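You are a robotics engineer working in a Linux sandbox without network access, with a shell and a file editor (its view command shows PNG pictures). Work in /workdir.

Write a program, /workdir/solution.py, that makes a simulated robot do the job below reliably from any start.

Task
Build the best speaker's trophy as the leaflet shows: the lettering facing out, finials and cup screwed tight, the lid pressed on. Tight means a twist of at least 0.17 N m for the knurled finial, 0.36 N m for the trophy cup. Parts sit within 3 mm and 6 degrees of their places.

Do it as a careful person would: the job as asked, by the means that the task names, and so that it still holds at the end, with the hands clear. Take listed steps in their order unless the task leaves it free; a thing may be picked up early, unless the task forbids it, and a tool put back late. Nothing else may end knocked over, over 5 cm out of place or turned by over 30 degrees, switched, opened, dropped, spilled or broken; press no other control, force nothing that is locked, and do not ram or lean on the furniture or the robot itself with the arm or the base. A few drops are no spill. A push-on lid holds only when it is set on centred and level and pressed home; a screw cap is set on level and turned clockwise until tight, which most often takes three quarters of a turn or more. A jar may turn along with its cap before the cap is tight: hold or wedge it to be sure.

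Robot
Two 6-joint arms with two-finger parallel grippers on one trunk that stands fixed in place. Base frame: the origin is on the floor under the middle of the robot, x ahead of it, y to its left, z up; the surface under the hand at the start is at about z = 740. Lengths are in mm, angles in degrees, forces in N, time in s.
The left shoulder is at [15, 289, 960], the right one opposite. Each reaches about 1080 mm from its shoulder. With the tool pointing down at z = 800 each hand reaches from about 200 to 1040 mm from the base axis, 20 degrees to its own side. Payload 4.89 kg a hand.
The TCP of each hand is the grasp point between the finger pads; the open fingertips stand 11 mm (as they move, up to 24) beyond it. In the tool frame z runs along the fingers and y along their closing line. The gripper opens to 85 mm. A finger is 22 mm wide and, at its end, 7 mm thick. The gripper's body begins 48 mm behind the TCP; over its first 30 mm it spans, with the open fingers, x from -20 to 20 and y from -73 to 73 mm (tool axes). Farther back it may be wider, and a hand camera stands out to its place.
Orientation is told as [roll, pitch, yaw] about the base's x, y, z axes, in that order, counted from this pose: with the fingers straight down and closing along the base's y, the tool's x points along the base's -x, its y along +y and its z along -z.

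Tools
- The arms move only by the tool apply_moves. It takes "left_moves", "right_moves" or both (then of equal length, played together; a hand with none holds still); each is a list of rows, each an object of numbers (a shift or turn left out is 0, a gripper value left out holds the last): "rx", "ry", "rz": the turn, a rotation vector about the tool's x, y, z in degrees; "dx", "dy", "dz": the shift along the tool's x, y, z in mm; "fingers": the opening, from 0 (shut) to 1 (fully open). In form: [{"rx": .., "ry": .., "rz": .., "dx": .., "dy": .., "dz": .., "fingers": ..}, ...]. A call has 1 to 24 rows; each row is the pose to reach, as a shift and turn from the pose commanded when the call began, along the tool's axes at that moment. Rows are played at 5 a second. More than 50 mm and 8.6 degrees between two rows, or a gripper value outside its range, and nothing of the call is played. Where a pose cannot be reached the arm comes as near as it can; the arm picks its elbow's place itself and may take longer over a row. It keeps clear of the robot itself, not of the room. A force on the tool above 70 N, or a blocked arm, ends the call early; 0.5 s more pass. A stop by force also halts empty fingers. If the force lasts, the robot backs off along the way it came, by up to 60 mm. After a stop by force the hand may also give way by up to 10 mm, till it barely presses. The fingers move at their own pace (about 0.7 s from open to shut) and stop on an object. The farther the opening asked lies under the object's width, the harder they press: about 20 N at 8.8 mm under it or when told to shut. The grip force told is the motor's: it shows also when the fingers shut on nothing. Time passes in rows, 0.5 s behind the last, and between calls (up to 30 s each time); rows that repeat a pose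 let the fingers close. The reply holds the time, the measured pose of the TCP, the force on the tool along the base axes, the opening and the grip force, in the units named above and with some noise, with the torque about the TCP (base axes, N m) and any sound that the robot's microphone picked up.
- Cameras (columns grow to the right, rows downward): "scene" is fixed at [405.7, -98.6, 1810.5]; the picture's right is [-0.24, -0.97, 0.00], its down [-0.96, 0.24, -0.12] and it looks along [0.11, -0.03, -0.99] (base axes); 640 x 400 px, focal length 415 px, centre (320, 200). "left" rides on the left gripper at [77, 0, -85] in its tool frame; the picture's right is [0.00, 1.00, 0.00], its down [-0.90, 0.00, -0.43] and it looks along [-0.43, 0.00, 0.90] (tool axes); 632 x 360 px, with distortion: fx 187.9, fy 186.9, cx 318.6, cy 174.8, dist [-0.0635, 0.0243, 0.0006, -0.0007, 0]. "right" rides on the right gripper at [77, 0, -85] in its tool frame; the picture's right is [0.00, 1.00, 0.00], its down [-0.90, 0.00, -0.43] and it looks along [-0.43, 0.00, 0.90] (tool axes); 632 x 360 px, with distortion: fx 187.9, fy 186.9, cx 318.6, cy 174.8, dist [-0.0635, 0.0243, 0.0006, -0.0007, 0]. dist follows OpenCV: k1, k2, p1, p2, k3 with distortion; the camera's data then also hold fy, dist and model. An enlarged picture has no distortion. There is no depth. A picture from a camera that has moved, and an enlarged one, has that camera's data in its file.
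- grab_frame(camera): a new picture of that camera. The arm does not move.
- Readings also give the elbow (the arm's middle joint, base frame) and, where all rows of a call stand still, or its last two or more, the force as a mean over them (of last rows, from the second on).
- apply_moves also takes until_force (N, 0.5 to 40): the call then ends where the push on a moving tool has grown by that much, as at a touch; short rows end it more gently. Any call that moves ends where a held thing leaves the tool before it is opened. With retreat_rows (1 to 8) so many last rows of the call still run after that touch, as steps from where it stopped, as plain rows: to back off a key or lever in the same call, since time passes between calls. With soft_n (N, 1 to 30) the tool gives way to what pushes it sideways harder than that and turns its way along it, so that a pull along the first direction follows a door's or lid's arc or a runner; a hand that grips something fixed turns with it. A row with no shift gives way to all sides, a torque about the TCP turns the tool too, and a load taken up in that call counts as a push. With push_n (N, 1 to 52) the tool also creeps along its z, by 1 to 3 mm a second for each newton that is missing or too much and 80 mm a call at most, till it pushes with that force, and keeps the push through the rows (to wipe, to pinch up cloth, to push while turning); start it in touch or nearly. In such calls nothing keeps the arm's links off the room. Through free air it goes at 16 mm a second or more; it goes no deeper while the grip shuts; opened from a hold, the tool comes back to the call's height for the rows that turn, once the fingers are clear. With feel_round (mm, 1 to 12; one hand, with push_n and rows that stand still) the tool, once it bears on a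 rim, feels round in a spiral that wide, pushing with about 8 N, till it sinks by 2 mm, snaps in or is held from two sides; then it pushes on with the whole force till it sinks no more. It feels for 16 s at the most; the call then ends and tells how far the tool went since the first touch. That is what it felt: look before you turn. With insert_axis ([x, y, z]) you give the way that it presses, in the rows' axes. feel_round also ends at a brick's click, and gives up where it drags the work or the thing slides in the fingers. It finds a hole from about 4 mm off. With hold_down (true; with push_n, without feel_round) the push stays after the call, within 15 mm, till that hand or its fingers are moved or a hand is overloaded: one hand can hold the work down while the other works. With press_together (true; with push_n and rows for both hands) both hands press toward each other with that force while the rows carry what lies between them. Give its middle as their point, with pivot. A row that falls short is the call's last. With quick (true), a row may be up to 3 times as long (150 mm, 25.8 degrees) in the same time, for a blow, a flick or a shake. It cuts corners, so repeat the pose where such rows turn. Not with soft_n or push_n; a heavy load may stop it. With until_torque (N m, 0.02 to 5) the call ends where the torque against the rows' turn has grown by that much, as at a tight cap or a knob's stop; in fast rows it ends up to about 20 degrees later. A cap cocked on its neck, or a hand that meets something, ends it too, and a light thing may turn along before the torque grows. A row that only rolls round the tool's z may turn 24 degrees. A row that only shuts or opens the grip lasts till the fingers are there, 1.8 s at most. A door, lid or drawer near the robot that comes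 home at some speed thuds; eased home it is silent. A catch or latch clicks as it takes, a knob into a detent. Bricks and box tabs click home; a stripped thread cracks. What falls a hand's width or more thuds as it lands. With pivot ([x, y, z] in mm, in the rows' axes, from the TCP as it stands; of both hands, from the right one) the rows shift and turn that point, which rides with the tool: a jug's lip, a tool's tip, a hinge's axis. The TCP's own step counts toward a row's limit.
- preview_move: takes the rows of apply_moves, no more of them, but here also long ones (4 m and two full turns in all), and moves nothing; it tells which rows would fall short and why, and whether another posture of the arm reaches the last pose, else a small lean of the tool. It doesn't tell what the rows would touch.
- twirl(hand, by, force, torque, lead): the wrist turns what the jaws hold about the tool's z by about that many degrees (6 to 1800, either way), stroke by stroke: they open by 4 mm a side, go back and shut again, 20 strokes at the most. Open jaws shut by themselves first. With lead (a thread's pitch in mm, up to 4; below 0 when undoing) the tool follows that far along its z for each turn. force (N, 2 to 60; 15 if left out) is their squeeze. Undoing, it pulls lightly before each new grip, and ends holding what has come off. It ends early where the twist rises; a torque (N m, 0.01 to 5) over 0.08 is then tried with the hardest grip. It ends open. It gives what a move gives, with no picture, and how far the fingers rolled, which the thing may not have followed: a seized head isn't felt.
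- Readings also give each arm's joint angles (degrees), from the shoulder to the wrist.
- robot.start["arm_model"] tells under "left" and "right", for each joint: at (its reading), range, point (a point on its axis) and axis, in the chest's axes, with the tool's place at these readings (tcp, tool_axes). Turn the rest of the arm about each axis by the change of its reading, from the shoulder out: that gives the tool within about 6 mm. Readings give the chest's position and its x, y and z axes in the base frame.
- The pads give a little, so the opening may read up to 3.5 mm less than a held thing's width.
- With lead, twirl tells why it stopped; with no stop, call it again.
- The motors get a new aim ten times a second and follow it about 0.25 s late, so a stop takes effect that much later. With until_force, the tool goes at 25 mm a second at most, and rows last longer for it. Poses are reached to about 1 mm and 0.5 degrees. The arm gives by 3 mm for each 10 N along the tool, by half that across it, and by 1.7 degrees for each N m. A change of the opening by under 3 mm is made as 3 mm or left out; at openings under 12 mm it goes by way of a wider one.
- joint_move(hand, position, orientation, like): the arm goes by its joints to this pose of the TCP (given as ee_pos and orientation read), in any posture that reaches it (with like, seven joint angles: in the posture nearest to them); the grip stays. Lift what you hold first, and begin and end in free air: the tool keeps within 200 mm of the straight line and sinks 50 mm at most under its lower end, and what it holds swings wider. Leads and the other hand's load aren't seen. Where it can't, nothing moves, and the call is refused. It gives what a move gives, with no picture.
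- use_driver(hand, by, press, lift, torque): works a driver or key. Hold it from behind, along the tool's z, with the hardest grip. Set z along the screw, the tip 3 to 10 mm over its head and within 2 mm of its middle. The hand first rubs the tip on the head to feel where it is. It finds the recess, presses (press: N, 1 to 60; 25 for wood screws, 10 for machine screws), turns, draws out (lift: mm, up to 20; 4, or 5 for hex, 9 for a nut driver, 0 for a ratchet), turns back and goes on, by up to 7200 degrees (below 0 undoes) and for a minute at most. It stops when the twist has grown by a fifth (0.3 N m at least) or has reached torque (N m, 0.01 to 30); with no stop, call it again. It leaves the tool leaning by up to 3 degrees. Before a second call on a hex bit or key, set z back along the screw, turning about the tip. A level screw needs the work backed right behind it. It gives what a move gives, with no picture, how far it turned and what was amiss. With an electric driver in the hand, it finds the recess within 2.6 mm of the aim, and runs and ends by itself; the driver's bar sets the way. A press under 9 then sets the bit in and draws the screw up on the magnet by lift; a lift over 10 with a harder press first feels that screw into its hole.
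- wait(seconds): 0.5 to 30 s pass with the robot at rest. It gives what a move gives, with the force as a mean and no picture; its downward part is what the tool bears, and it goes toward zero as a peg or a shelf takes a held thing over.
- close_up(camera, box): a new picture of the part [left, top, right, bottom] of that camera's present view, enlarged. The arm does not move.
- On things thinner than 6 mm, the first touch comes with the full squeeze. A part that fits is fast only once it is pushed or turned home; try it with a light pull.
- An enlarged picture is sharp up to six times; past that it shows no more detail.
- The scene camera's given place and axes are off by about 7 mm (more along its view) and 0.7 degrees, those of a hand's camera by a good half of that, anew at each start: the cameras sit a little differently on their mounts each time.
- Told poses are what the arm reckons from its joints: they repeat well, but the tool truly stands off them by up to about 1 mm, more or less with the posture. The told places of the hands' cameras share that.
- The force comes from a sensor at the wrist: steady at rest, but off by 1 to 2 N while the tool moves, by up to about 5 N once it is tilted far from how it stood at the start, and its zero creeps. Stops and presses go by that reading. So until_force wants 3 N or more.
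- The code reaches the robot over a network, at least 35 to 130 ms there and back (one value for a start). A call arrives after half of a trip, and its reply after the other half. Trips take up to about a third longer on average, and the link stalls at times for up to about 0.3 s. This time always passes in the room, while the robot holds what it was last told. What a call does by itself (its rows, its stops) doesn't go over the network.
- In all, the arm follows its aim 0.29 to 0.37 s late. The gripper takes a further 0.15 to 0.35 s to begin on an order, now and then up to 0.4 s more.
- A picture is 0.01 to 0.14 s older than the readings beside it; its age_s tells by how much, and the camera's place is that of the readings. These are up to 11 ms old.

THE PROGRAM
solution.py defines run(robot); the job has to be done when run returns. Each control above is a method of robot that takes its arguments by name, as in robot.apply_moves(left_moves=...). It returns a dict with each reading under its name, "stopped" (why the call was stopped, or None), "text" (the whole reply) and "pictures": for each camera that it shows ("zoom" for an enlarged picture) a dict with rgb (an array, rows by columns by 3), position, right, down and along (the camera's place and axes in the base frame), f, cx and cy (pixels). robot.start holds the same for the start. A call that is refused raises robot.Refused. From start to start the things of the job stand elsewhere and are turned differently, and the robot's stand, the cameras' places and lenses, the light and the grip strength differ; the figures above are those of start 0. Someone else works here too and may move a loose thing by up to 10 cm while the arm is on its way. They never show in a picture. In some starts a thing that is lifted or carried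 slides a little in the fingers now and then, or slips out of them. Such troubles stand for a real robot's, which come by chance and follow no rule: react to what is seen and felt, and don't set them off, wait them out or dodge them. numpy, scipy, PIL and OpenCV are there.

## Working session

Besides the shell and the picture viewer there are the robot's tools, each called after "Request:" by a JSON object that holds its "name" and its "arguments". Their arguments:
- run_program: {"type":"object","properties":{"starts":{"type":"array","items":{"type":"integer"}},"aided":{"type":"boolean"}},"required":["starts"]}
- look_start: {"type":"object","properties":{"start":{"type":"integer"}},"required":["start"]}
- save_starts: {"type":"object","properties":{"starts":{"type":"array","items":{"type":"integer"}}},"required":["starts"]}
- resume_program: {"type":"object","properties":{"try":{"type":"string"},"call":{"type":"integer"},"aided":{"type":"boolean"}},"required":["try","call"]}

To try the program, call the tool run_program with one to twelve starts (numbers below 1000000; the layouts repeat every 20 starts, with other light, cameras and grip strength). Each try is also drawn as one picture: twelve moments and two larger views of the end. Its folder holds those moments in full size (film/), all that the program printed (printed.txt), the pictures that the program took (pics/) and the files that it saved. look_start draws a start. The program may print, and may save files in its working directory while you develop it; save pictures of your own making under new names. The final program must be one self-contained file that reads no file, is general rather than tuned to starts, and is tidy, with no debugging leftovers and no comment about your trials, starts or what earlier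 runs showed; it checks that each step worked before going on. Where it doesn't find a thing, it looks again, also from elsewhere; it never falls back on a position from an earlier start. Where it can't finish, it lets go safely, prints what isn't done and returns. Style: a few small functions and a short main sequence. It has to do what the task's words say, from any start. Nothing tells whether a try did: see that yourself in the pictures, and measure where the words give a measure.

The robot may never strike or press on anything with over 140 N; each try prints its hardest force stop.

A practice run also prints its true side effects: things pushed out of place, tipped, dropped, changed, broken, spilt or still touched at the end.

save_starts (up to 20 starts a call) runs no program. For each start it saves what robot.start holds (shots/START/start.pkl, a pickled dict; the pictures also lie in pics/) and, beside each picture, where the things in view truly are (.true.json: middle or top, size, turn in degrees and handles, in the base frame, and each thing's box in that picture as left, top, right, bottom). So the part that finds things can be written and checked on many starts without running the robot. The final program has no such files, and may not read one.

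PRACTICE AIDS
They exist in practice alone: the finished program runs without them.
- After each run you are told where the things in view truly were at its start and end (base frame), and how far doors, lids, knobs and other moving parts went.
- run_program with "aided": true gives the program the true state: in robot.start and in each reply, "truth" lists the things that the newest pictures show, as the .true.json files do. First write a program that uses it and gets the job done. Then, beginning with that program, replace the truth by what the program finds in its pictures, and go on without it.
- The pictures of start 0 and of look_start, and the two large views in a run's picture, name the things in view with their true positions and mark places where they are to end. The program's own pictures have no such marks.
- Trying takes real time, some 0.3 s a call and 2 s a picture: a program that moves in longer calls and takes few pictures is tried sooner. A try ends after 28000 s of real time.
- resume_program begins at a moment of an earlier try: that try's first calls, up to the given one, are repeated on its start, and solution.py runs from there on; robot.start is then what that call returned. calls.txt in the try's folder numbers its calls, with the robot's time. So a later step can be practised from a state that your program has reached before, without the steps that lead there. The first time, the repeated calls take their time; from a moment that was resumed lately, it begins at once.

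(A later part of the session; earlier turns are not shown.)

View /tmp/m.png

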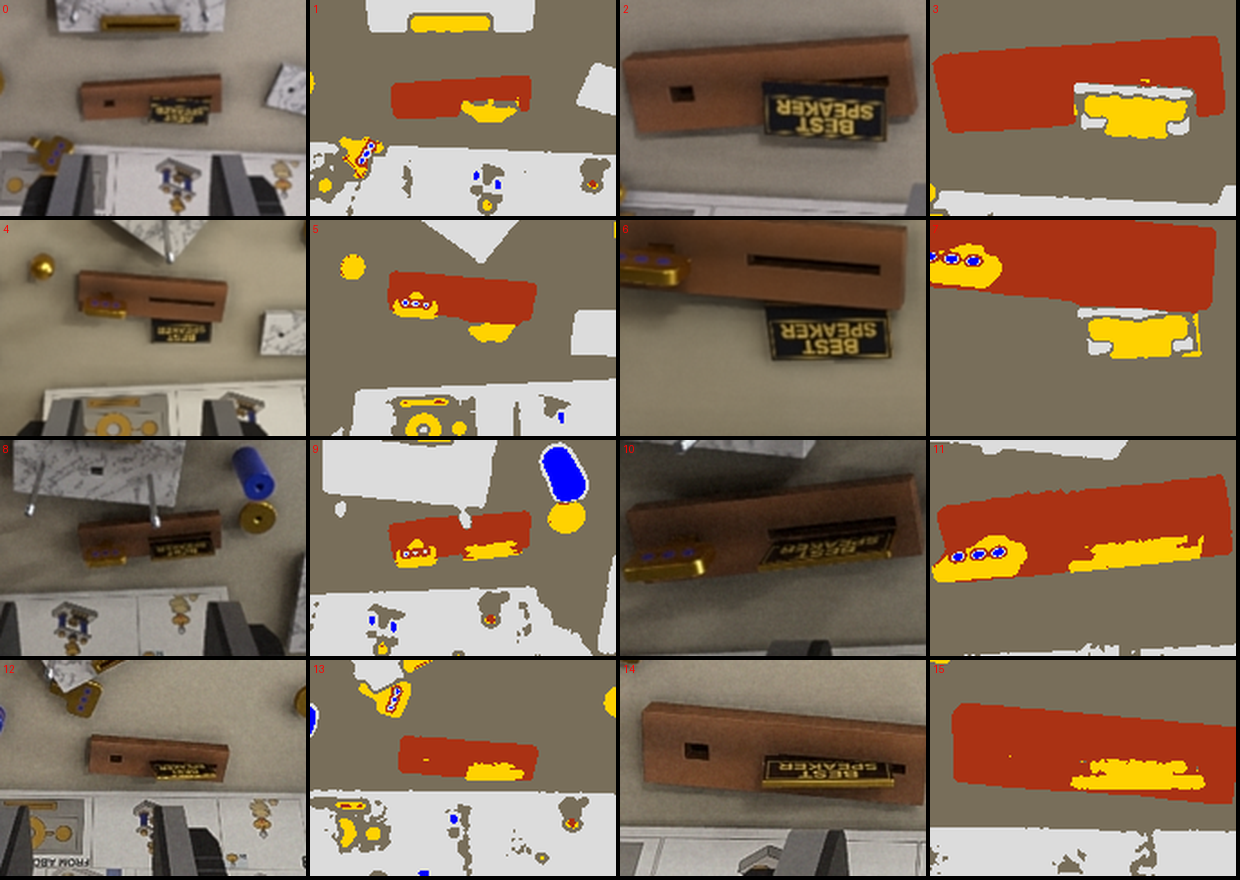

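```bash
cd /workdir; ls; wc -l src/*; cat src/10_shapes.py src/20_vision.py
```

```text
all.txt
dev
pics
runs
shots
solution.py
src
src_before_021
start0
tmp
  190 src/10_shapes.py
  174 src/20_vision.py
  133 src/30_find.py
  141 src/40_hand.py
  374 src/50_job.py
  106 src/60_main.py
 1118 total
"""Builds the best speaker's trophy in the order of its leaflet.

The right hand does the work. Its camera finds every part by fitting the part's known
shape to the edges and colours in a picture. Lengths are in mm, angles in degrees,
poses are 4 x 4 matrices in the robot's base frame.
"""
from collections import namedtuple
from functools import cached_property, lru_cache
from itertools import product

import cv2
import numpy as np
from numpy.linalg import inv, norm
from scipy.spatial import ConvexHull
from scipy.spatial.transform import Rotation


# ---------------------------------------------------------------- poses

def pose(shift=(0, 0, 0), turn=(0, 0, 0)):
    """The pose with this position and this rotation vector."""
    T = np.eye(4)
    T[:3, :3] = Rotation.from_rotvec(np.array(turn, float), degrees=True).as_matrix()
    T[:3, 3] = shift
    return T


def spin(yaw):
    return pose(turn=(0, 0, yaw))


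def raised(T, height):
    return pose((0, 0, height)) @ T


def moved(T, points):
    return np.asarray(points, float) @ T[:3, :3].T + T[:3, 3]


def twist(T):
    """A pose as six numbers: its position and its rotation vector."""
    return np.r_[T[:3, 3], Rotation.from_matrix(T[:3, :3]).as_rotvec(degrees=True)]


def heading(T):
    """How far the pose's y axis is turned from the base's y, seen from above."""
    return np.degrees(np.arctan2(-T[0, 1], T[1, 1]))


def wrapped(angle, period=360):
    return (angle + period / 2) % period - period / 2


# ---------------------------------------------------------------- shapes

TABLE, GOLD, BLUE, GREY, WOOD = range(5)


class Shape:
    """Convex pieces (points, colour), the main one first, and flat marks such as holes (ring, normal, colour)."""

    def __init__(self, pieces, marks=()):
        self.pieces, self.marks = list(pieces), list(marks)
        self.planes, edges = [], []
        for points, colour in self.pieces:
            hull = ConvexHull(points)
            self.planes.append(np.unique(hull.equations.round(5), axis=0))
            face, corner = np.nonzero(hull.neighbors > np.arange(len(hull.neighbors))[:, None])
            a, b = points[hull.simplices[face, corner - 1]], points[hull.simplices[face, corner - 2]]
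            n, m = hull.equations[face, :3], hull.equations[hull.neighbors[face, corner], :3]
            bend = (n * m).sum(1)
            edges.append(np.c_[a, b, n, m, -1.2 * (n + m), bend < 0.5, np.full(len(a), colour)][bend < 0.99999])
        for ring, normal, colour in self.marks:
            outward = 2 * (ring - ring.mean(0)) / norm(ring - ring.mean(0), axis=1, keepdims=True)
            n = np.tile(normal, (len(ring), 1))
            edges.append(np.c_[ring, np.roll(ring, 1, 0), n, n, outward, np.tile([1, colour], (len(ring), 1))])
        edges = np.vstack(edges)
        self.a, self.b, self.n, self.m, self.inward = np.split(edges[:, :15], 5, axis=1)
        self.sharp, self.colour = edges[:, 15] > 0, edges[:, 16].astype(int)
        self.points = np.vstack([points for points, _ in self.pieces])
        self.middle = (self.points.min(0) + self.points.max(0)) / 2
        self.radius = norm(self.points - self.middle, axis=1).max()
        self.body, self.main_colour = self.pieces[0]

    def joined(self, other, T):
        """This shape with another one set on it at T."""
        return Shape(self.pieces + [(moved(T, p), c) for p, c in other.pieces],
                     self.marks + [(moved(T, r), T[:3, :3] @ n, c) for r, n, c in other.marks])

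    def hides(self, eye, points):
        """Which of the points lie behind or inside this shape, seen from the eye."""
        hidden = np.zeros(len(points), bool)
        for planes in self.planes:
            near = planes[:, :3] @ eye + planes[:, 3] + 0.15
            far = points @ planes[:, :3].T + planes[:, 3] + 0.15
            open_ = np.flatnonzero(~((near > 0) & (far > 0)).any(1))
            cut = near / (near - far[open_] + 1e-12)
            enter = np.where(near > 0, cut, 0).max(1)
            leave = np.where((near <= 0) & (far[open_] > 0), cut, 1).min(1)
            hidden[open_[enter < leave]] = True
        return hidden

    def outline(self, eye, step):
        """Points on the edges that show from the eye, step radians apart, and each one's edge."""
        facing = ((eye - self.a) * self.n).sum(1) > 0
        shown = np.flatnonzero((facing != (((eye - self.a) * self.m).sum(1) > 0)) | (facing & self.sharp))
        a, along = self.a[shown], (self.b - self.a)[shown]
        length = norm(np.cross(a - eye, along), axis=1) / ((a - eye) ** 2).sum(1)
        ends = np.cumsum(length)
        at = np.arange(step / 2, ends[-1], step)
        i = np.searchsorted(ends, at)
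        points = a[i] + along[i] * (1 - (ends[i] - at) / length[i])[:, None]
        free = ~self.hides(eye, points)
        return points[free], shown[i][free]

    @cached_property
    def skin(self):
        """Points all over the surface, a few mm apart."""
        points, step = [], 8
        for corners, _ in self.pieces:
            for a, b, c in corners[ConvexHull(corners).simplices]:
                n = int(max(norm(a - b), norm(b - c), norm(c - a)) / step) + 1
                points += [a + (b - a) * i / n + (c - a) * j / n for i in range(n + 1) for j in range(n + 1 - i)]
        points = np.array(points)
        return points[np.unique((points / 5).round(), axis=0, return_index=True)[1]]


def circle(r, z, x=0, y=0):
    angle = np.linspace(0, 2 * np.pi, 36, endpoint=False)
    return np.c_[x + r * np.cos(angle), y + r * np.sin(angle), np.full(36, z)]


def oblong(length, width, z, x=0, y=0):
    return np.array([[x + i * length / 2, y + j * width / 2, z] for i, j in ((1, 1), (-1, 1), (-1, -1), (1, -1))])


def box(length, width, low, high, x=0, y=0):
    return np.r_[oblong(length, width, low, x, y), oblong(length, width, high, x, y)]


def turned(*profile, x=0, y=0):
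    return np.vstack([circle(r, z, x, y) for r, z in profile])


def rod(low, high, x=0, y=0):
    return turned((3, low), (3, high - 1.3), (1.8, high), x=x, y=y)


def tube(x0, z0, x1, z1):
    ball = turned((1, -1.75), (2, 0), (1, 1.75))[::4]
    return np.r_[ball + (x0, 0, z0), ball + (x1, 0, z1)]


def bore(radius, height, colour, x=0):
    return [(circle(radius, height, x), (0, 0, 1), colour), (circle(radius, 0, x), (0, 0, -1), colour)]


def make_shapes():
    """Every shape stands on z = 0, with its length along x and its front toward -y."""
    arc = np.radians(np.arange(0, 91, 15))
    head = np.array([[i * (15 + 7 * np.cos(a)), j * 4, 39 + k * (8 + 7 * np.sin(a))]
                     for a in arc for i in (-1, 1) for j in (-1, 1) for k in (-1, 1)])
    dots = [(circle(3, 4 * side, x, 38)[:, [0, 2, 1]], (0, side, 0), GOLD) for x in (-11, 0, 11) for side in (-1, 1)]
    ball = turned(*[(11 * np.sin(a), 47 - 11 * np.cos(a)) for a in np.radians(np.arange(40, 176, 15))])
    bends = [(29, 52), (35, 52), (38, 47), (37, 33), (26, 27.5)]
    handles = [(tube(*p, *q) * (side, 1, 1), GOLD) for p, q in zip(bends, bends[1:]) for side in (-1, 1)]
    return {
        "base": Shape([(box(170, 90, 0, 28), GREY), (box(81, 13.2, 28, 40, y=-33), GOLD),
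                       (rod(28, 132, -55, 12), GREY), (rod(28, 132, 55, 12), GREY)],
                      [(oblong(71.2, 5.2, 40, y=-33), (0, 0, 1), GOLD), (oblong(12.7, 8.8, 28, y=12), (0, 0, 1), GREY)]),
        "holder": Shape([(box(160, 44, 0, 16), WOOD)]),
        "leaflet": Shape([(np.r_[oblong(430, 194, 0, y=89), oblong(430, 4, 265, y=126)], GREY)]),
        "plate": Shape([(box(70, 4, 0, 34), GOLD)]),
        "bubble": Shape([(head, GOLD), (np.r_[oblong(12, 6, 12), oblong(18, 6, 25)], GOLD),
                         (box(12, 8, 0, 12), GOLD)], dots),
        "foot": Shape([(turned((20, 0), (20, 9.2), (19.2, 10)), GOLD)], bore(4.4, 10, GOLD)),
        "column": Shape([(turned((14.2, 0), (15, 0.8), (15, 67.2), (14.2, 68)), BLUE)], bore(3.5, 67, BLUE)),
        "shelf": Shape([(box(149.7, 51.6, 0, 12), GREY), (rod(12, 45), GREY)],
                       bore(3.7, 11.5, GREY, -55) + bore(3.7, 11.5, GREY, 55)),
        "finial": Shape([(turned((12.5, 0), (12.5, 16), (10.5, 20.5), (6, 24.3), (0.5, 26)), GOLD)]),
        "riser": Shape([(turned((16.2, 0), (17, 0.8), (17, 21.2), (16.2, 22)), BLUE)], bore(3.5, 21, BLUE)),
        "cup": Shape([(turned((8, 12), (14, 16), (22, 24), (26, 36), (26.5, 58)), GOLD),
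                      (turned((16, 0), (16, 3), (8, 7)), GOLD), (turned((8, 6), (8, 13)), GOLD)] + handles,
                     [(circle(23.3, 58), (0, 0, 1), GOLD)]),
        "lid": Shape([(turned((27.5, 6), (27.5, 8), (7, 17)), GOLD), (turned((23, 0), (23, 6.5)), GOLD),
                      (turned((6, 16), (7.8, 40)), GOLD), (ball, GREY)]),
    }


SHAPES = make_shapes()


# ---------------------------------------------------------------- seeing

class Lens:
    """What is learnt about the hand camera: its way from the TCP, its true mount, its scale, the table's tint."""

    def __init__(self):
        self.lever, self.mount, self.scale, self.tint = None, np.eye(4), 1.0, None


class View:
    """An enlarged picture, taken with the tool at the given pose and fingers of the given shape."""

    def __init__(self, picture, lens, tool, fingers):
        self.rgb, self.lens, self.fingers, tcp = picture["rgb"].astype(np.float32), lens, (fingers, tool), tool[:3, 3]
        self.f, self.centre = picture["f"], np.array([picture["cx"], picture["cy"]]) - 0.5
        axes = Rotation.from_matrix(np.column_stack([picture["right"], picture["down"], picture["along"]]))
        smooth = np.log(cv2.GaussianBlur(self.rgb, (0, 0), 1) + 8)
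        tint = smooth[..., :2] - smooth[..., 1:]
        if lens.tint is None:
            lens.lever, lens.tint = axes.inv().apply(picture["position"] - tcp), np.median(tint, axis=(0, 1))
        self.told = pose(tcp + axes.apply(lens.lever), axes.as_rotvec(degrees=True))
        red, yellow = np.moveaxis(tint - lens.tint, 2, 0)
        self.colours = np.select([(red > 0.18) & (abs(yellow - 0.2) < 0.28), yellow > 0.25, yellow < -0.3, yellow < -0.06],
                                 [WOOD, GOLD, BLUE, GREY], TABLE).astype(np.uint8)
        white = np.exp([lens.tint[0], 0, -lens.tint[1]]) * np.percentile(self.rgb[..., 1], 65)
        mix = np.array([[0.3, 0.5, 0.2], [1.2, 0, -1.2], [0.7, -1.4, 0.7]])
        self.channels, self.slopes = ((self.rgb / white) @ mix.T).astype(np.float32), {}

    @property
    def camera(self):
        return self.told @ self.lens.mount

    def project(self, points):
        camera = self.camera
        local = (points - camera[:3, 3]) @ camera[:3, :3]
        return local[..., :2] / np.maximum(local[..., 2:], 1) * self.f * self.lens.scale + self.centre

    def ground(self, pixel, z):
        """Where a pixel's ray comes down to the height z."""
        camera = self.camera
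        ray = camera[:3, :3] @ np.r_[(pixel - self.centre) / self.f / self.lens.scale, 1]
        return camera[:3, 3] + ray * (z - camera[2, 3]) / min(ray[2], -0.01)

    def pixel_size(self, point):
        return (point - self.camera[:3, 3]) @ self.camera[:3, 2] / self.f

    def edge(self, pixels, normals, blur):
        """The contrast across the normals at these pixels, less the contrast along them."""
        if blur not in self.slopes:
            smooth = cv2.GaussianBlur(self.channels, (0, 0), blur)
            dx, dy = cv2.Sobel(smooth, -1, 1, 0) * blur / 3, cv2.Sobel(smooth, -1, 0, 1) * blur / 3
            self.slopes[blur] = np.dstack([(dx * dx).sum(2), (dx * dy).sum(2), (dy * dy).sum(2)])
        xx, xy, yy = np.moveaxis(cv2.remap(self.slopes[blur], pixels.astype(np.float32), None, cv2.INTER_LINEAR), 2, 0)
        a, b = normals[..., 0], normals[..., 1]
        across = np.maximum(xx * a * a + 2 * xy * a * b + yy * b * b, 0)
        return np.sqrt(across) - np.sqrt(np.maximum(xx + yy - across, 0))

    def shows(self, points, others):
        """Which of the points are in the picture, and neither behind the fingers nor behind other shapes."""
        pixels = self.project(points)
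        shown = ((pixels > 3) & (pixels < np.array(self.rgb.shape[1::-1]) - 4)).all(1)
        for shape, T in (self.fingers, *others):
            shown[shown] = ~shape.hides(moved(inv(T), self.camera[:3, 3]), moved(inv(T), points[shown]))
        return shown

    def outline(self, shape, T, others=(), spacing=4):
        """The shape's visible edge points (in its own frame), their edges, pixels and normals."""
        points, edges = shape.outline(moved(inv(T), self.camera[:3, 3]), spacing / self.f)
        shown = self.shows(moved(T, points), others)
        points, edges, pixels = points[shown], edges[shown], self.project(moved(T, points[shown]))
        along = self.project(moved(T, points + 0.01 * (shape.b - shape.a)[edges])) - pixels
        return points, edges, pixels, along[:, ::-1] * (1, -1) / (norm(along, axis=1, keepdims=True) + 1e-12)


def alike(colours, others):
    """Whether colours match; gold in the shade looks like wood."""
    return np.where(colours == WOOD, GOLD, colours) == np.where(others == WOOD, GOLD, others)


def agreement(views, shape, T, shifts, blur, others=()):
    """For each shift of T: the share of the outline that lies on an edge of the right colour."""
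    total, count = np.zeros(len(shifts)), 1e-9
    for view in views:
        points, edges, _, normals = view.outline(shape, T, others, spacing=2 + blur)
        if len(points) < 10:
            continue
        edge = view.edge(view.project(moved(T, points) + shifts[:, None]), normals, blur)
        inside = view.project(moved(T, points + shape.inward[edges]) + shifts[:, None]).astype(np.float32)
        wanted = shape.colour[edges]
        right = alike(cv2.remap(view.colours, inside, None, cv2.INTER_NEAREST), wanted)
        rarity = (((normals @ normals.T) ** 8).sum(1) + 3) ** -0.7
        total += (np.sqrt(np.clip(edge / np.where(wanted == GREY, 0.15, 0.35), 0, 1)) * (0.3 + 0.7 * right)) @ rarity
        count += rarity.sum()
    return total / count


def search(views, shape, T, reach, yaws=(0,), others=(), axes=np.eye(3)[:2]):
    """The best pose among T's turns about the vertical and its shifts by up to reach along two axes."""
    middle = pose(moved(T, shape.middle))
    guesses = [middle @ spin(yaw) @ inv(middle) @ T for yaw in yaws]
    size = min(abs(view.pixel_size(middle[:3, 3])) for view in views)
    for _ in range(2):
        count = min(int(reach / size / 1.5) + 1, 14)
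        blur = int(np.clip(reach / size / count, 1, 6))
        ticks = np.linspace(-reach, reach, 2 * count + 1)
        shifts = np.stack(np.meshgrid(ticks, ticks), -1).reshape(-1, 2) @ axes
        scores = np.array([agreement(views, shape, guess, shifts, blur, others) for guess in guesses])
        i, j = np.unravel_index(scores.argmax(), scores.shape)
        guesses, reach = [pose(shifts[j]) @ guesses[i]], reach / count * 1.5
    return guesses[0]


def edge_targets(view, shape, T, reach, others):
    """For the shape's outline: its points, the nearest strong edges, normals and weights."""
    points, _, pixels, normals = view.outline(shape, T, others)
    if not len(points):
        return points, pixels, normals, np.zeros(0)
    steps = np.arange(-reach, reach + 0.1, 0.25)
    edge = view.edge(pixels[:, None] + steps[:, None] * normals[:, None], normals[:, None], 1 if reach < 5 else 2)
    best = (edge * np.exp(-0.5 * (steps / reach) ** 2)).argmax(1)
    peak = edge[np.arange(len(edge)), best]
    crest = np.maximum(edge - 0.7 * peak[:, None], 0) * (abs(steps - steps[best][:, None]) < 1.3)
    offset = (crest * steps).sum(1) / (crest.sum(1) + 1e-9)
    weight = np.clip((peak - 0.02) / 0.1, 0, 1) * (best > 0) * (best < len(steps) - 1)
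    return points, pixels + offset[:, None] * normals, normals, weight


def adjust(views, shape, place, spread, others=(), reaches=(8, 5, 3, 2, 2)):
    """Fits the numbers x, of the given spreads, so that the shape at place(x) lies on the edges."""
    spread = np.array(spread, float)
    x = np.zeros(len(spread))
    for reach in reaches:
        targets = [edge_targets(view, shape, place(x), reach, others) for view in views]

        def misses(x):
            T = place(x)
            return np.concatenate([((view.project(moved(T, points)) - pixels) * normals).sum(1)
                                   for view, (points, pixels, normals, _) in zip(views, targets)])

        weight, miss = np.concatenate([target[3] for target in targets]) / 4, misses(x)
        slope = np.array([(misses(x + step) - miss) / 0.01 for step in 0.01 * np.eye(len(x))]).T
        change = np.zeros(len(x))
        for _ in range(8):
            trust = weight / (1 + ((miss + slope @ change) / (reach / 3)) ** 2)
            change = np.linalg.solve(slope.T @ (slope * trust[:, None]) + np.diag(spread ** -2),
                                     -slope.T @ (trust * miss) - x / spread ** 2)
        x = x + change
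    return place(x)


def fit(views, shape, T, spread, others=(), axes=np.eye(4), reaches=(8, 5, 3, 2, 2)):
    """Refines T within the spreads (three shifts, three turns, along the given axes) and scores it."""
    frame = axes.copy()
    frame[:3, 3] = moved(T, shape.middle)
    local = inv(frame) @ T
    T = adjust(views, shape, lambda x: frame @ pose(x[:3], x[3:]) @ local, spread, others, reaches)
    return T, agreement(views, shape, T, np.zeros((1, 3)), 2, others)[0]


ON_TABLE = (30, 30, 0.05, 0.005, 0.005, 10)


def calibrate(views, lens, base):
    """Finds the camera's true mount and scale together with the base's pose, from several sides."""
    mount, scale = lens.mount, lens.scale

    def place(x):
        lens.mount, lens.scale = mount @ pose(x[:3], x[3:6]), scale * (1 + x[6] / 100)
        return base @ pose(x[7:10], (0, 0, x[10]))

    return adjust(views, SHAPES["base"], place, (5, 5, 8, 0.7, 0.7, 0.7, 1, 20, 20, 2, 10),
                  reaches=(24, 16, 12, 8, 8, 5, 3, 3, 2, 2))
```

```bash
cd /workdir; cat src/30_find.py src/40_hand.py
```

```text
# ---------------------------------------------------------------- finding things on the table

PERIOD = {"base": 360, "plate": 360, "bubble": 360, "holder": 180, "shelf": 180, "cup": 180}
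IN_HOLDER = {"plate": pose((-32, 0, 4)), "bubble": pose((50, 0, 4))}
ROLLING = ("column", "finial", "riser")
WORK_AREA = np.array([[170, -720], [930, 380]])


class Thing:
    """A shape at a pose."""

    def __init__(self, name, T, shape=None):
        self.name, self.T, self.shape = name, T, shape or SHAPES[name]

    @property
    def middle(self):
        return moved(self.T, self.shape.middle)

    @property
    def upright(self):
        return bool(self.T[2, 2] > 0.9)

    @property
    def points(self):
        return moved(self.T, self.shape.points)

    def shares_place(self, other):
        a, b = (cv2.convexHull(thing.points[:, :2].astype(np.float32)) for thing in (self, other))
        return cv2.intersectConvexConvex(a, b)[0] > 0.3 * min(cv2.contourArea(a), cv2.contourArea(b))


def in_work_area(point):
    return (point > WORK_AREA[0]).all() and (point < WORK_AREA[1]).all()


def patches(view, colour, height):
    """The hulls of the patches of one colour, taken to lie at this height."""
    mask = cv2.morphologyEx((view.colours == colour).astype(np.uint8), cv2.MORPH_OPEN, np.ones((4, 4)))
    for border in cv2.findContours(mask, cv2.RETR_EXTERNAL, cv2.CHAIN_APPROX_NONE)[0]:
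        yield np.array([view.ground(pixel, height)[:2] for pixel in cv2.convexHull(border)[:, 0]], np.float32)


def leaflets(view, table):
    """The leaflet, known by its foot: the long near edge of a white patch."""
    for ring in patches(view, GREY, table):
        corners = cv2.approxPolyDP(ring, 10, True)[:, 0]
        for a, b in zip(corners, np.roll(corners, 1, 0)):
            if 350 < (a - b)[1] < 520 and in_work_area((a + b) / 2):
                yield Thing("leaflet", pose((*(a + b) / 2, table), (0, 0, np.degrees(np.arctan2(*(b - a)[::-1])))))


def rests(name, table, lying):
    """How a thing may rest on the table: upright, or else on its side."""
    side = pose(turn=(0, 90, 0)) @ pose(-SHAPES[name].middle)
    side = raised(side, table - moved(side, SHAPES[name].points)[:, 2].min())
    return [pose((0, 0, table)), side][:2 if lying else 1]


def overlap(views, shape, T, others):
    """How well the shape's silhouette and a patch of its colour cover each other, where it is in view."""
    covers = []
    for view in views:
        if view.shows(moved(T, shape.skin), others).mean() > 0.97:
            drawn, seen = np.zeros_like(view.colours), view.colours
            for points, colour in sorted(shape.pieces, key=lambda piece: moved(T, piece[0])[:, 2].max()):
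                cv2.fillConvexPoly(drawn, cv2.convexHull(view.project(moved(T, points)).round().astype(int)), colour)
            away = cv2.distanceTransform((drawn == 0).astype(np.uint8), cv2.DIST_L2, 3) * view.pixel_size(T[:3, 3])
            inner, rim = cv2.erode(drawn, np.ones((3, 3))) > 0, (away > 2) & (away < 7)
            covers.append(alike(seen[inner], drawn[inner]).mean() - (seen[rim] == shape.main_colour).mean())
    return np.mean(covers or [0])


def rated(views, thing, others=()):
    """The thing as it best fits the views, with its score."""
    T, score = fit(views, thing.shape, thing.T, ON_TABLE, others, reaches=(5, 3, 2))
    return score * overlap(views, thing.shape, T, others), Thing(thing.name, T, thing.shape)


def sightings(views, name, shape, rest, others=()):
    """Scored things of a shape that rests in the given way, one for each patch that could be it."""
    body = moved(rest, shape.body)
    middle, area = (body.min(0) + body.max(0)) / 2, ConvexHull(body[:, :2]).volume
    yaws = range(0, PERIOD.get(name, 1) if abs(rest[2, 2]) > 0.99 else 360, 5)
    tried = []
    for view in views:
        for ring in patches(view, shape.main_colour, middle[2]):
            place, size = np.array(cv2.minAreaRect(ring)[0]), cv2.contourArea(ring)
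            if 0.5 < size / area < 4 and in_work_area(place) and all(norm(place - other) > 8 for other in tried):
                T = search([view], shape, pose((*(place - middle[:2]), 0)) @ rest, 8 + shape.radius / 8, yaws[::2])
                if overlap([view], shape, T, others) > 0.45:
                    tried.append(place)
                    T = search(views, shape, fit(views, shape, T, ON_TABLE, others, reaches=(5, 3))[0], 1, yaws)
                    yield rated(views, Thing(name, T, shape), others)


def best_apart(found, wanted):
    """Takes the best sightings that stand apart, as many of each name as are wanted."""
    taken = []
    for score, thing in sorted(found, key=lambda sighting: -sighting[0]):
        if (score > 0.4 and sum(other.name == thing.name for other in taken) < wanted.count(thing.name)
                and not any(thing.shares_place(other) for other in taken)):
            taken.append(thing)
    return taken


def slotted(views, holder, names):
    """Those of the named parts that stand in the holder, whichever way round it is."""
    ways = [{name: fit(views, SHAPES[name], holder.T @ spin(yaw) @ place, (1, 1, 0.01, 0.01, 0.01, 0.3),
                       [(holder.shape, holder.T)], reaches=(3, 2))
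             for name, place in IN_HOLDER.items() if name in names} for yaw in (0, 180)]
    best = max(ways, key=lambda way: sum(score for _, score in way.values()))
    return [Thing(name, T) for name, (T, score) in best.items() if score > 0.4]


def print_contrast(view, T):
    """How strong a pattern there is on that face of the plate at T which the camera sees."""
    y = 2 * np.sign(moved(inv(T), view.camera[:3, 3])[1])
    face = np.stack(np.meshgrid(np.arange(-28, 28, 0.5), y, np.arange(14, 30, 0.5)), -1)[0]
    red = np.log(cv2.remap(view.rgb[..., 0], view.project(moved(T, face)).astype(np.float32), None, 1) + 8)
    return np.std(red - cv2.blur(red, (1, 21)))


def slide(view, shape, T, others, level):
    """The pose of a held part that was at T and may have slid between the pads; T itself if it has not."""
    far = search([view], shape, raised(T, -15), 24, others=others, axes=level[:3, ::2].T * [[0.35], [1]])
    (near, near_score), (far, far_score) = [fit([view], shape, start, (3, 0.01, 3, 0.01, 3, 0.01), others, level)
                                            for start in (T, far)]
    now = far if far_score > near_score + 0.05 else near
    points, _, pixels, normals = view.outline(shape, T, others)
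    shift = ((view.project(moved(now, points)) - pixels) * normals).sum(1) * view.pixel_size(moved(T, points))
    return now if np.sqrt(np.mean(shift ** 2)) > 0.7 else T


# ---------------------------------------------------------------- the hand

DOWN = np.diag([-1.0, 1.0, -1.0, 1.0])
EYE = np.array([77.0, 0.0, -85.0])
GAZE = np.array([-0.4305, 0.0, 0.9025])
SHOULDER = np.array([60.0, -420.0, 960.0])
ROLL_LIMIT = 171
SLACK = np.array([0.5, 0.5, 0.5, 0.35, 0.35, 0.35])


class Trouble(Exception):
    """A step did not go as planned."""


def aimed(position, yaw, tilt=0, lean=0):
    """The tool's pose with the fingers down, then tilted away from the camera's side."""
    return pose(position, (0, 0, yaw)) @ pose(turn=(0, -tilt, 0)) @ pose(turn=(lean, 0, 0)) @ DOWN


def posture(T):
    """The right arm with its tool at T: the direction of the arm and the places of its three wrist joints."""
    last = moved(T, (0, 0, -242))
    x, y, _ = last - SHOULDER
    pan = np.arctan2(y, x) - np.arcsin(133 / max(np.hypot(x, y), 133))
    side = np.array([-np.sin(pan), np.cos(pan), 0])
    link = np.cross(T[:3, 2], side)
    middle = last - 100 * link / norm(link)
    return np.degrees(pan), np.array([middle - 133 * side, middle, last])


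def bearing(T):
    """The numbers that aimed() takes for this pose, with the yaw counted the way that the wrist gets there."""
    yaw, pitch, lean = Rotation.from_matrix((T @ DOWN)[:3, :3]).as_euler("ZYX", degrees=True)
    pan = posture(T)[0]
    return np.r_[T[:3, 3], pan + wrapped(yaw - pan), -pitch, lean]


def wrist_roll(T):
    return wrapped(posture(T)[0] - heading(T))


def reachable(T):
    return 130 < norm(posture(T)[1][0] - SHOULDER) < 805 and abs(wrist_roll(T)) < 155


def fingertip(gap):
    """How far the fingers reach beyond the TCP at this opening."""
    return np.sqrt(57 ** 2 - (gap / 2 - 5) ** 2) - 32.3


@lru_cache
def gripper(gap):
    """The shapes, in the tool frame, of the fingers and of the whole gripper."""
    tip, inner = fingertip(gap), gap / 2
    finger = np.r_[oblong(22, 7, tip, y=inner + 3.5), box(22, 13, tip - 40, tip - 7, y=inner + 6.5)]
    knuckle = np.r_[oblong(30, 30, tip - 38, y=inner + 18), box(40, 62, -95, -58, y=44)]
    pieces = [points * (1, side, 1) for points in (finger, knuckle) for side in (1, -1)]
    pieces += [box(40, 60, -100, -48), box(96, 76, -220, -86, x=-10), box(60, 30, -125, -95, x=66),
               box(30, 28, -118, -86, x=81)]
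    return Shape([(points, TABLE) for points in pieces[:5]]), Shape([(points, TABLE) for points in pieces])


def facing(point, yaw, tilt, distance):
    """The tool's pose from which the camera looks straight at the point."""
    T = aimed((0, 0, 0), yaw, tilt)
    return pose(point - moved(T, EYE + distance * GAZE)) @ T


class Hand:
    """One arm: its last readings, its pose T, and its aim, which the joints follow with some slack."""

    def __init__(self, robot, side):
        self.robot, self.side, self.lens = robot, side, Lens()
        self.read(robot.start)

    def read(self, reply, aim=None):
        turn = Rotation.from_euler("xyz", reply[self.side + "_orientation"], degrees=True)
        self.T = pose(reply[self.side + "_ee_pos"], turn.as_rotvec(degrees=True)) @ DOWN
        off = np.zeros(6) if aim is None else np.clip(twist(inv(self.T) @ aim), -SLACK, SLACK)
        self.aim = self.T @ pose(off[:3], off[3:])
        self.gap, self.roll = reply[self.side + "_finger_gap"], reply[self.side + "_joint angles"][-1]
        self.torque, self.stopped, self.told = reply[self.side + "_ft_torque"][2], reply["stopped"], reply["text"]

    def rows(self, poses):
        """The poses as rows, with turns that run on past half a circle."""
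        steps = np.array([twist(inv(self.aim) @ T) for T in poses])
        for last, turn in zip(steps[:, 3:], steps[1:, 3:]):
            if norm(turn - last) > 180:
                turn *= 1 - 360 / norm(turn)
        return [dict(zip(("dx", "dy", "dz", "rx", "ry", "rz"), step)) for step in steps.round(3).tolist()]

    def can_go(self, *stations):
        """Whether the arm would get to the first station and on through the others."""
        way = [aimed(at[:3], *at[3:]) for at in np.linspace(bearing(self.aim), bearing(stations[0]), 9)[1:-1]]
        preview = self.robot.preview_move(**{self.side + "_moves": self.rows(way + list(stations))})
        return "fall short" not in preview["text"]

    def play(self, poses, gap=None, **guards):
        """Goes through the poses, one to a row; tells whether it got through without a stop."""
        for first in range(0, len(poses), 24):
            batch = poses[first:first + 24]
            rows = self.rows(batch)
            if gap is not None:
                rows[0]["fingers"] = gap / 85
            self.read(self.robot.apply_moves(**{self.side + "_moves": rows}, **guards), batch[-1])
            if self.stopped or (norm(self.T[:3, 3] - batch[-1][:3, 3]) > 8 and "push_n" not in guards):
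                return False
        return True

    def move(self, *stations, step=40, gap=None, **guards):
        """Goes straight from station to station, at a step that may be given for each."""
        poses, here = [], bearing(self.aim)
        for there, length in zip(map(bearing, stations), np.broadcast_to(step, len(stations))):
            count = int(np.ceil(max(norm((there - here)[:3]) / length, norm((there - here)[3:]) / 6.5) - 0.01))
            poses += [aimed(at[:3], *at[3:]) for at in np.linspace(here, there, count + 1)[1:]]
            here = there
        return self.play(poses + [stations[-1]] * 2, gap, **guards)

    def open_to(self, gap):
        self.play([self.aim] * 2, gap)

    def turn(self, angle, gap, start, pace, **guards):
        """Sets the fingers, goes to the start and rolls about the tool's z; tells how far it rolled."""
        before, angles = self.roll, np.linspace(0, angle, int(abs(angle) / pace) + 2)
        self.play([self.aim] + [start @ spin(part) for part in angles], gap, **guards)
        return self.roll - before

    def picture(self, box):
        reply = self.robot.close_up(camera=self.side, box=[int(side) for side in box])
        return View(reply["pictures"]["zoom"], self.lens, self.T, gripper(round(self.gap))[0])

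    def look(self, point, span):
        """An enlarged picture round the point, about span high there."""
        ray = moved(inv(self.T), point) - EYE
        depth = max(ray @ GAZE, 30)
        slant = np.array([ray[1], ray @ np.cross(GAZE, (0, 1, 0))]) / depth
        half = np.clip(span * 94 / depth, 31, 150) * np.array([1.755, 1])
        middle = np.clip((318.6, 174.8) + 187.5 * slant * (1 - 0.05 * min(slant @ slant, 1)), half, (632, 360) - half)
        return self.picture(np.r_[middle - half, middle + half])
```

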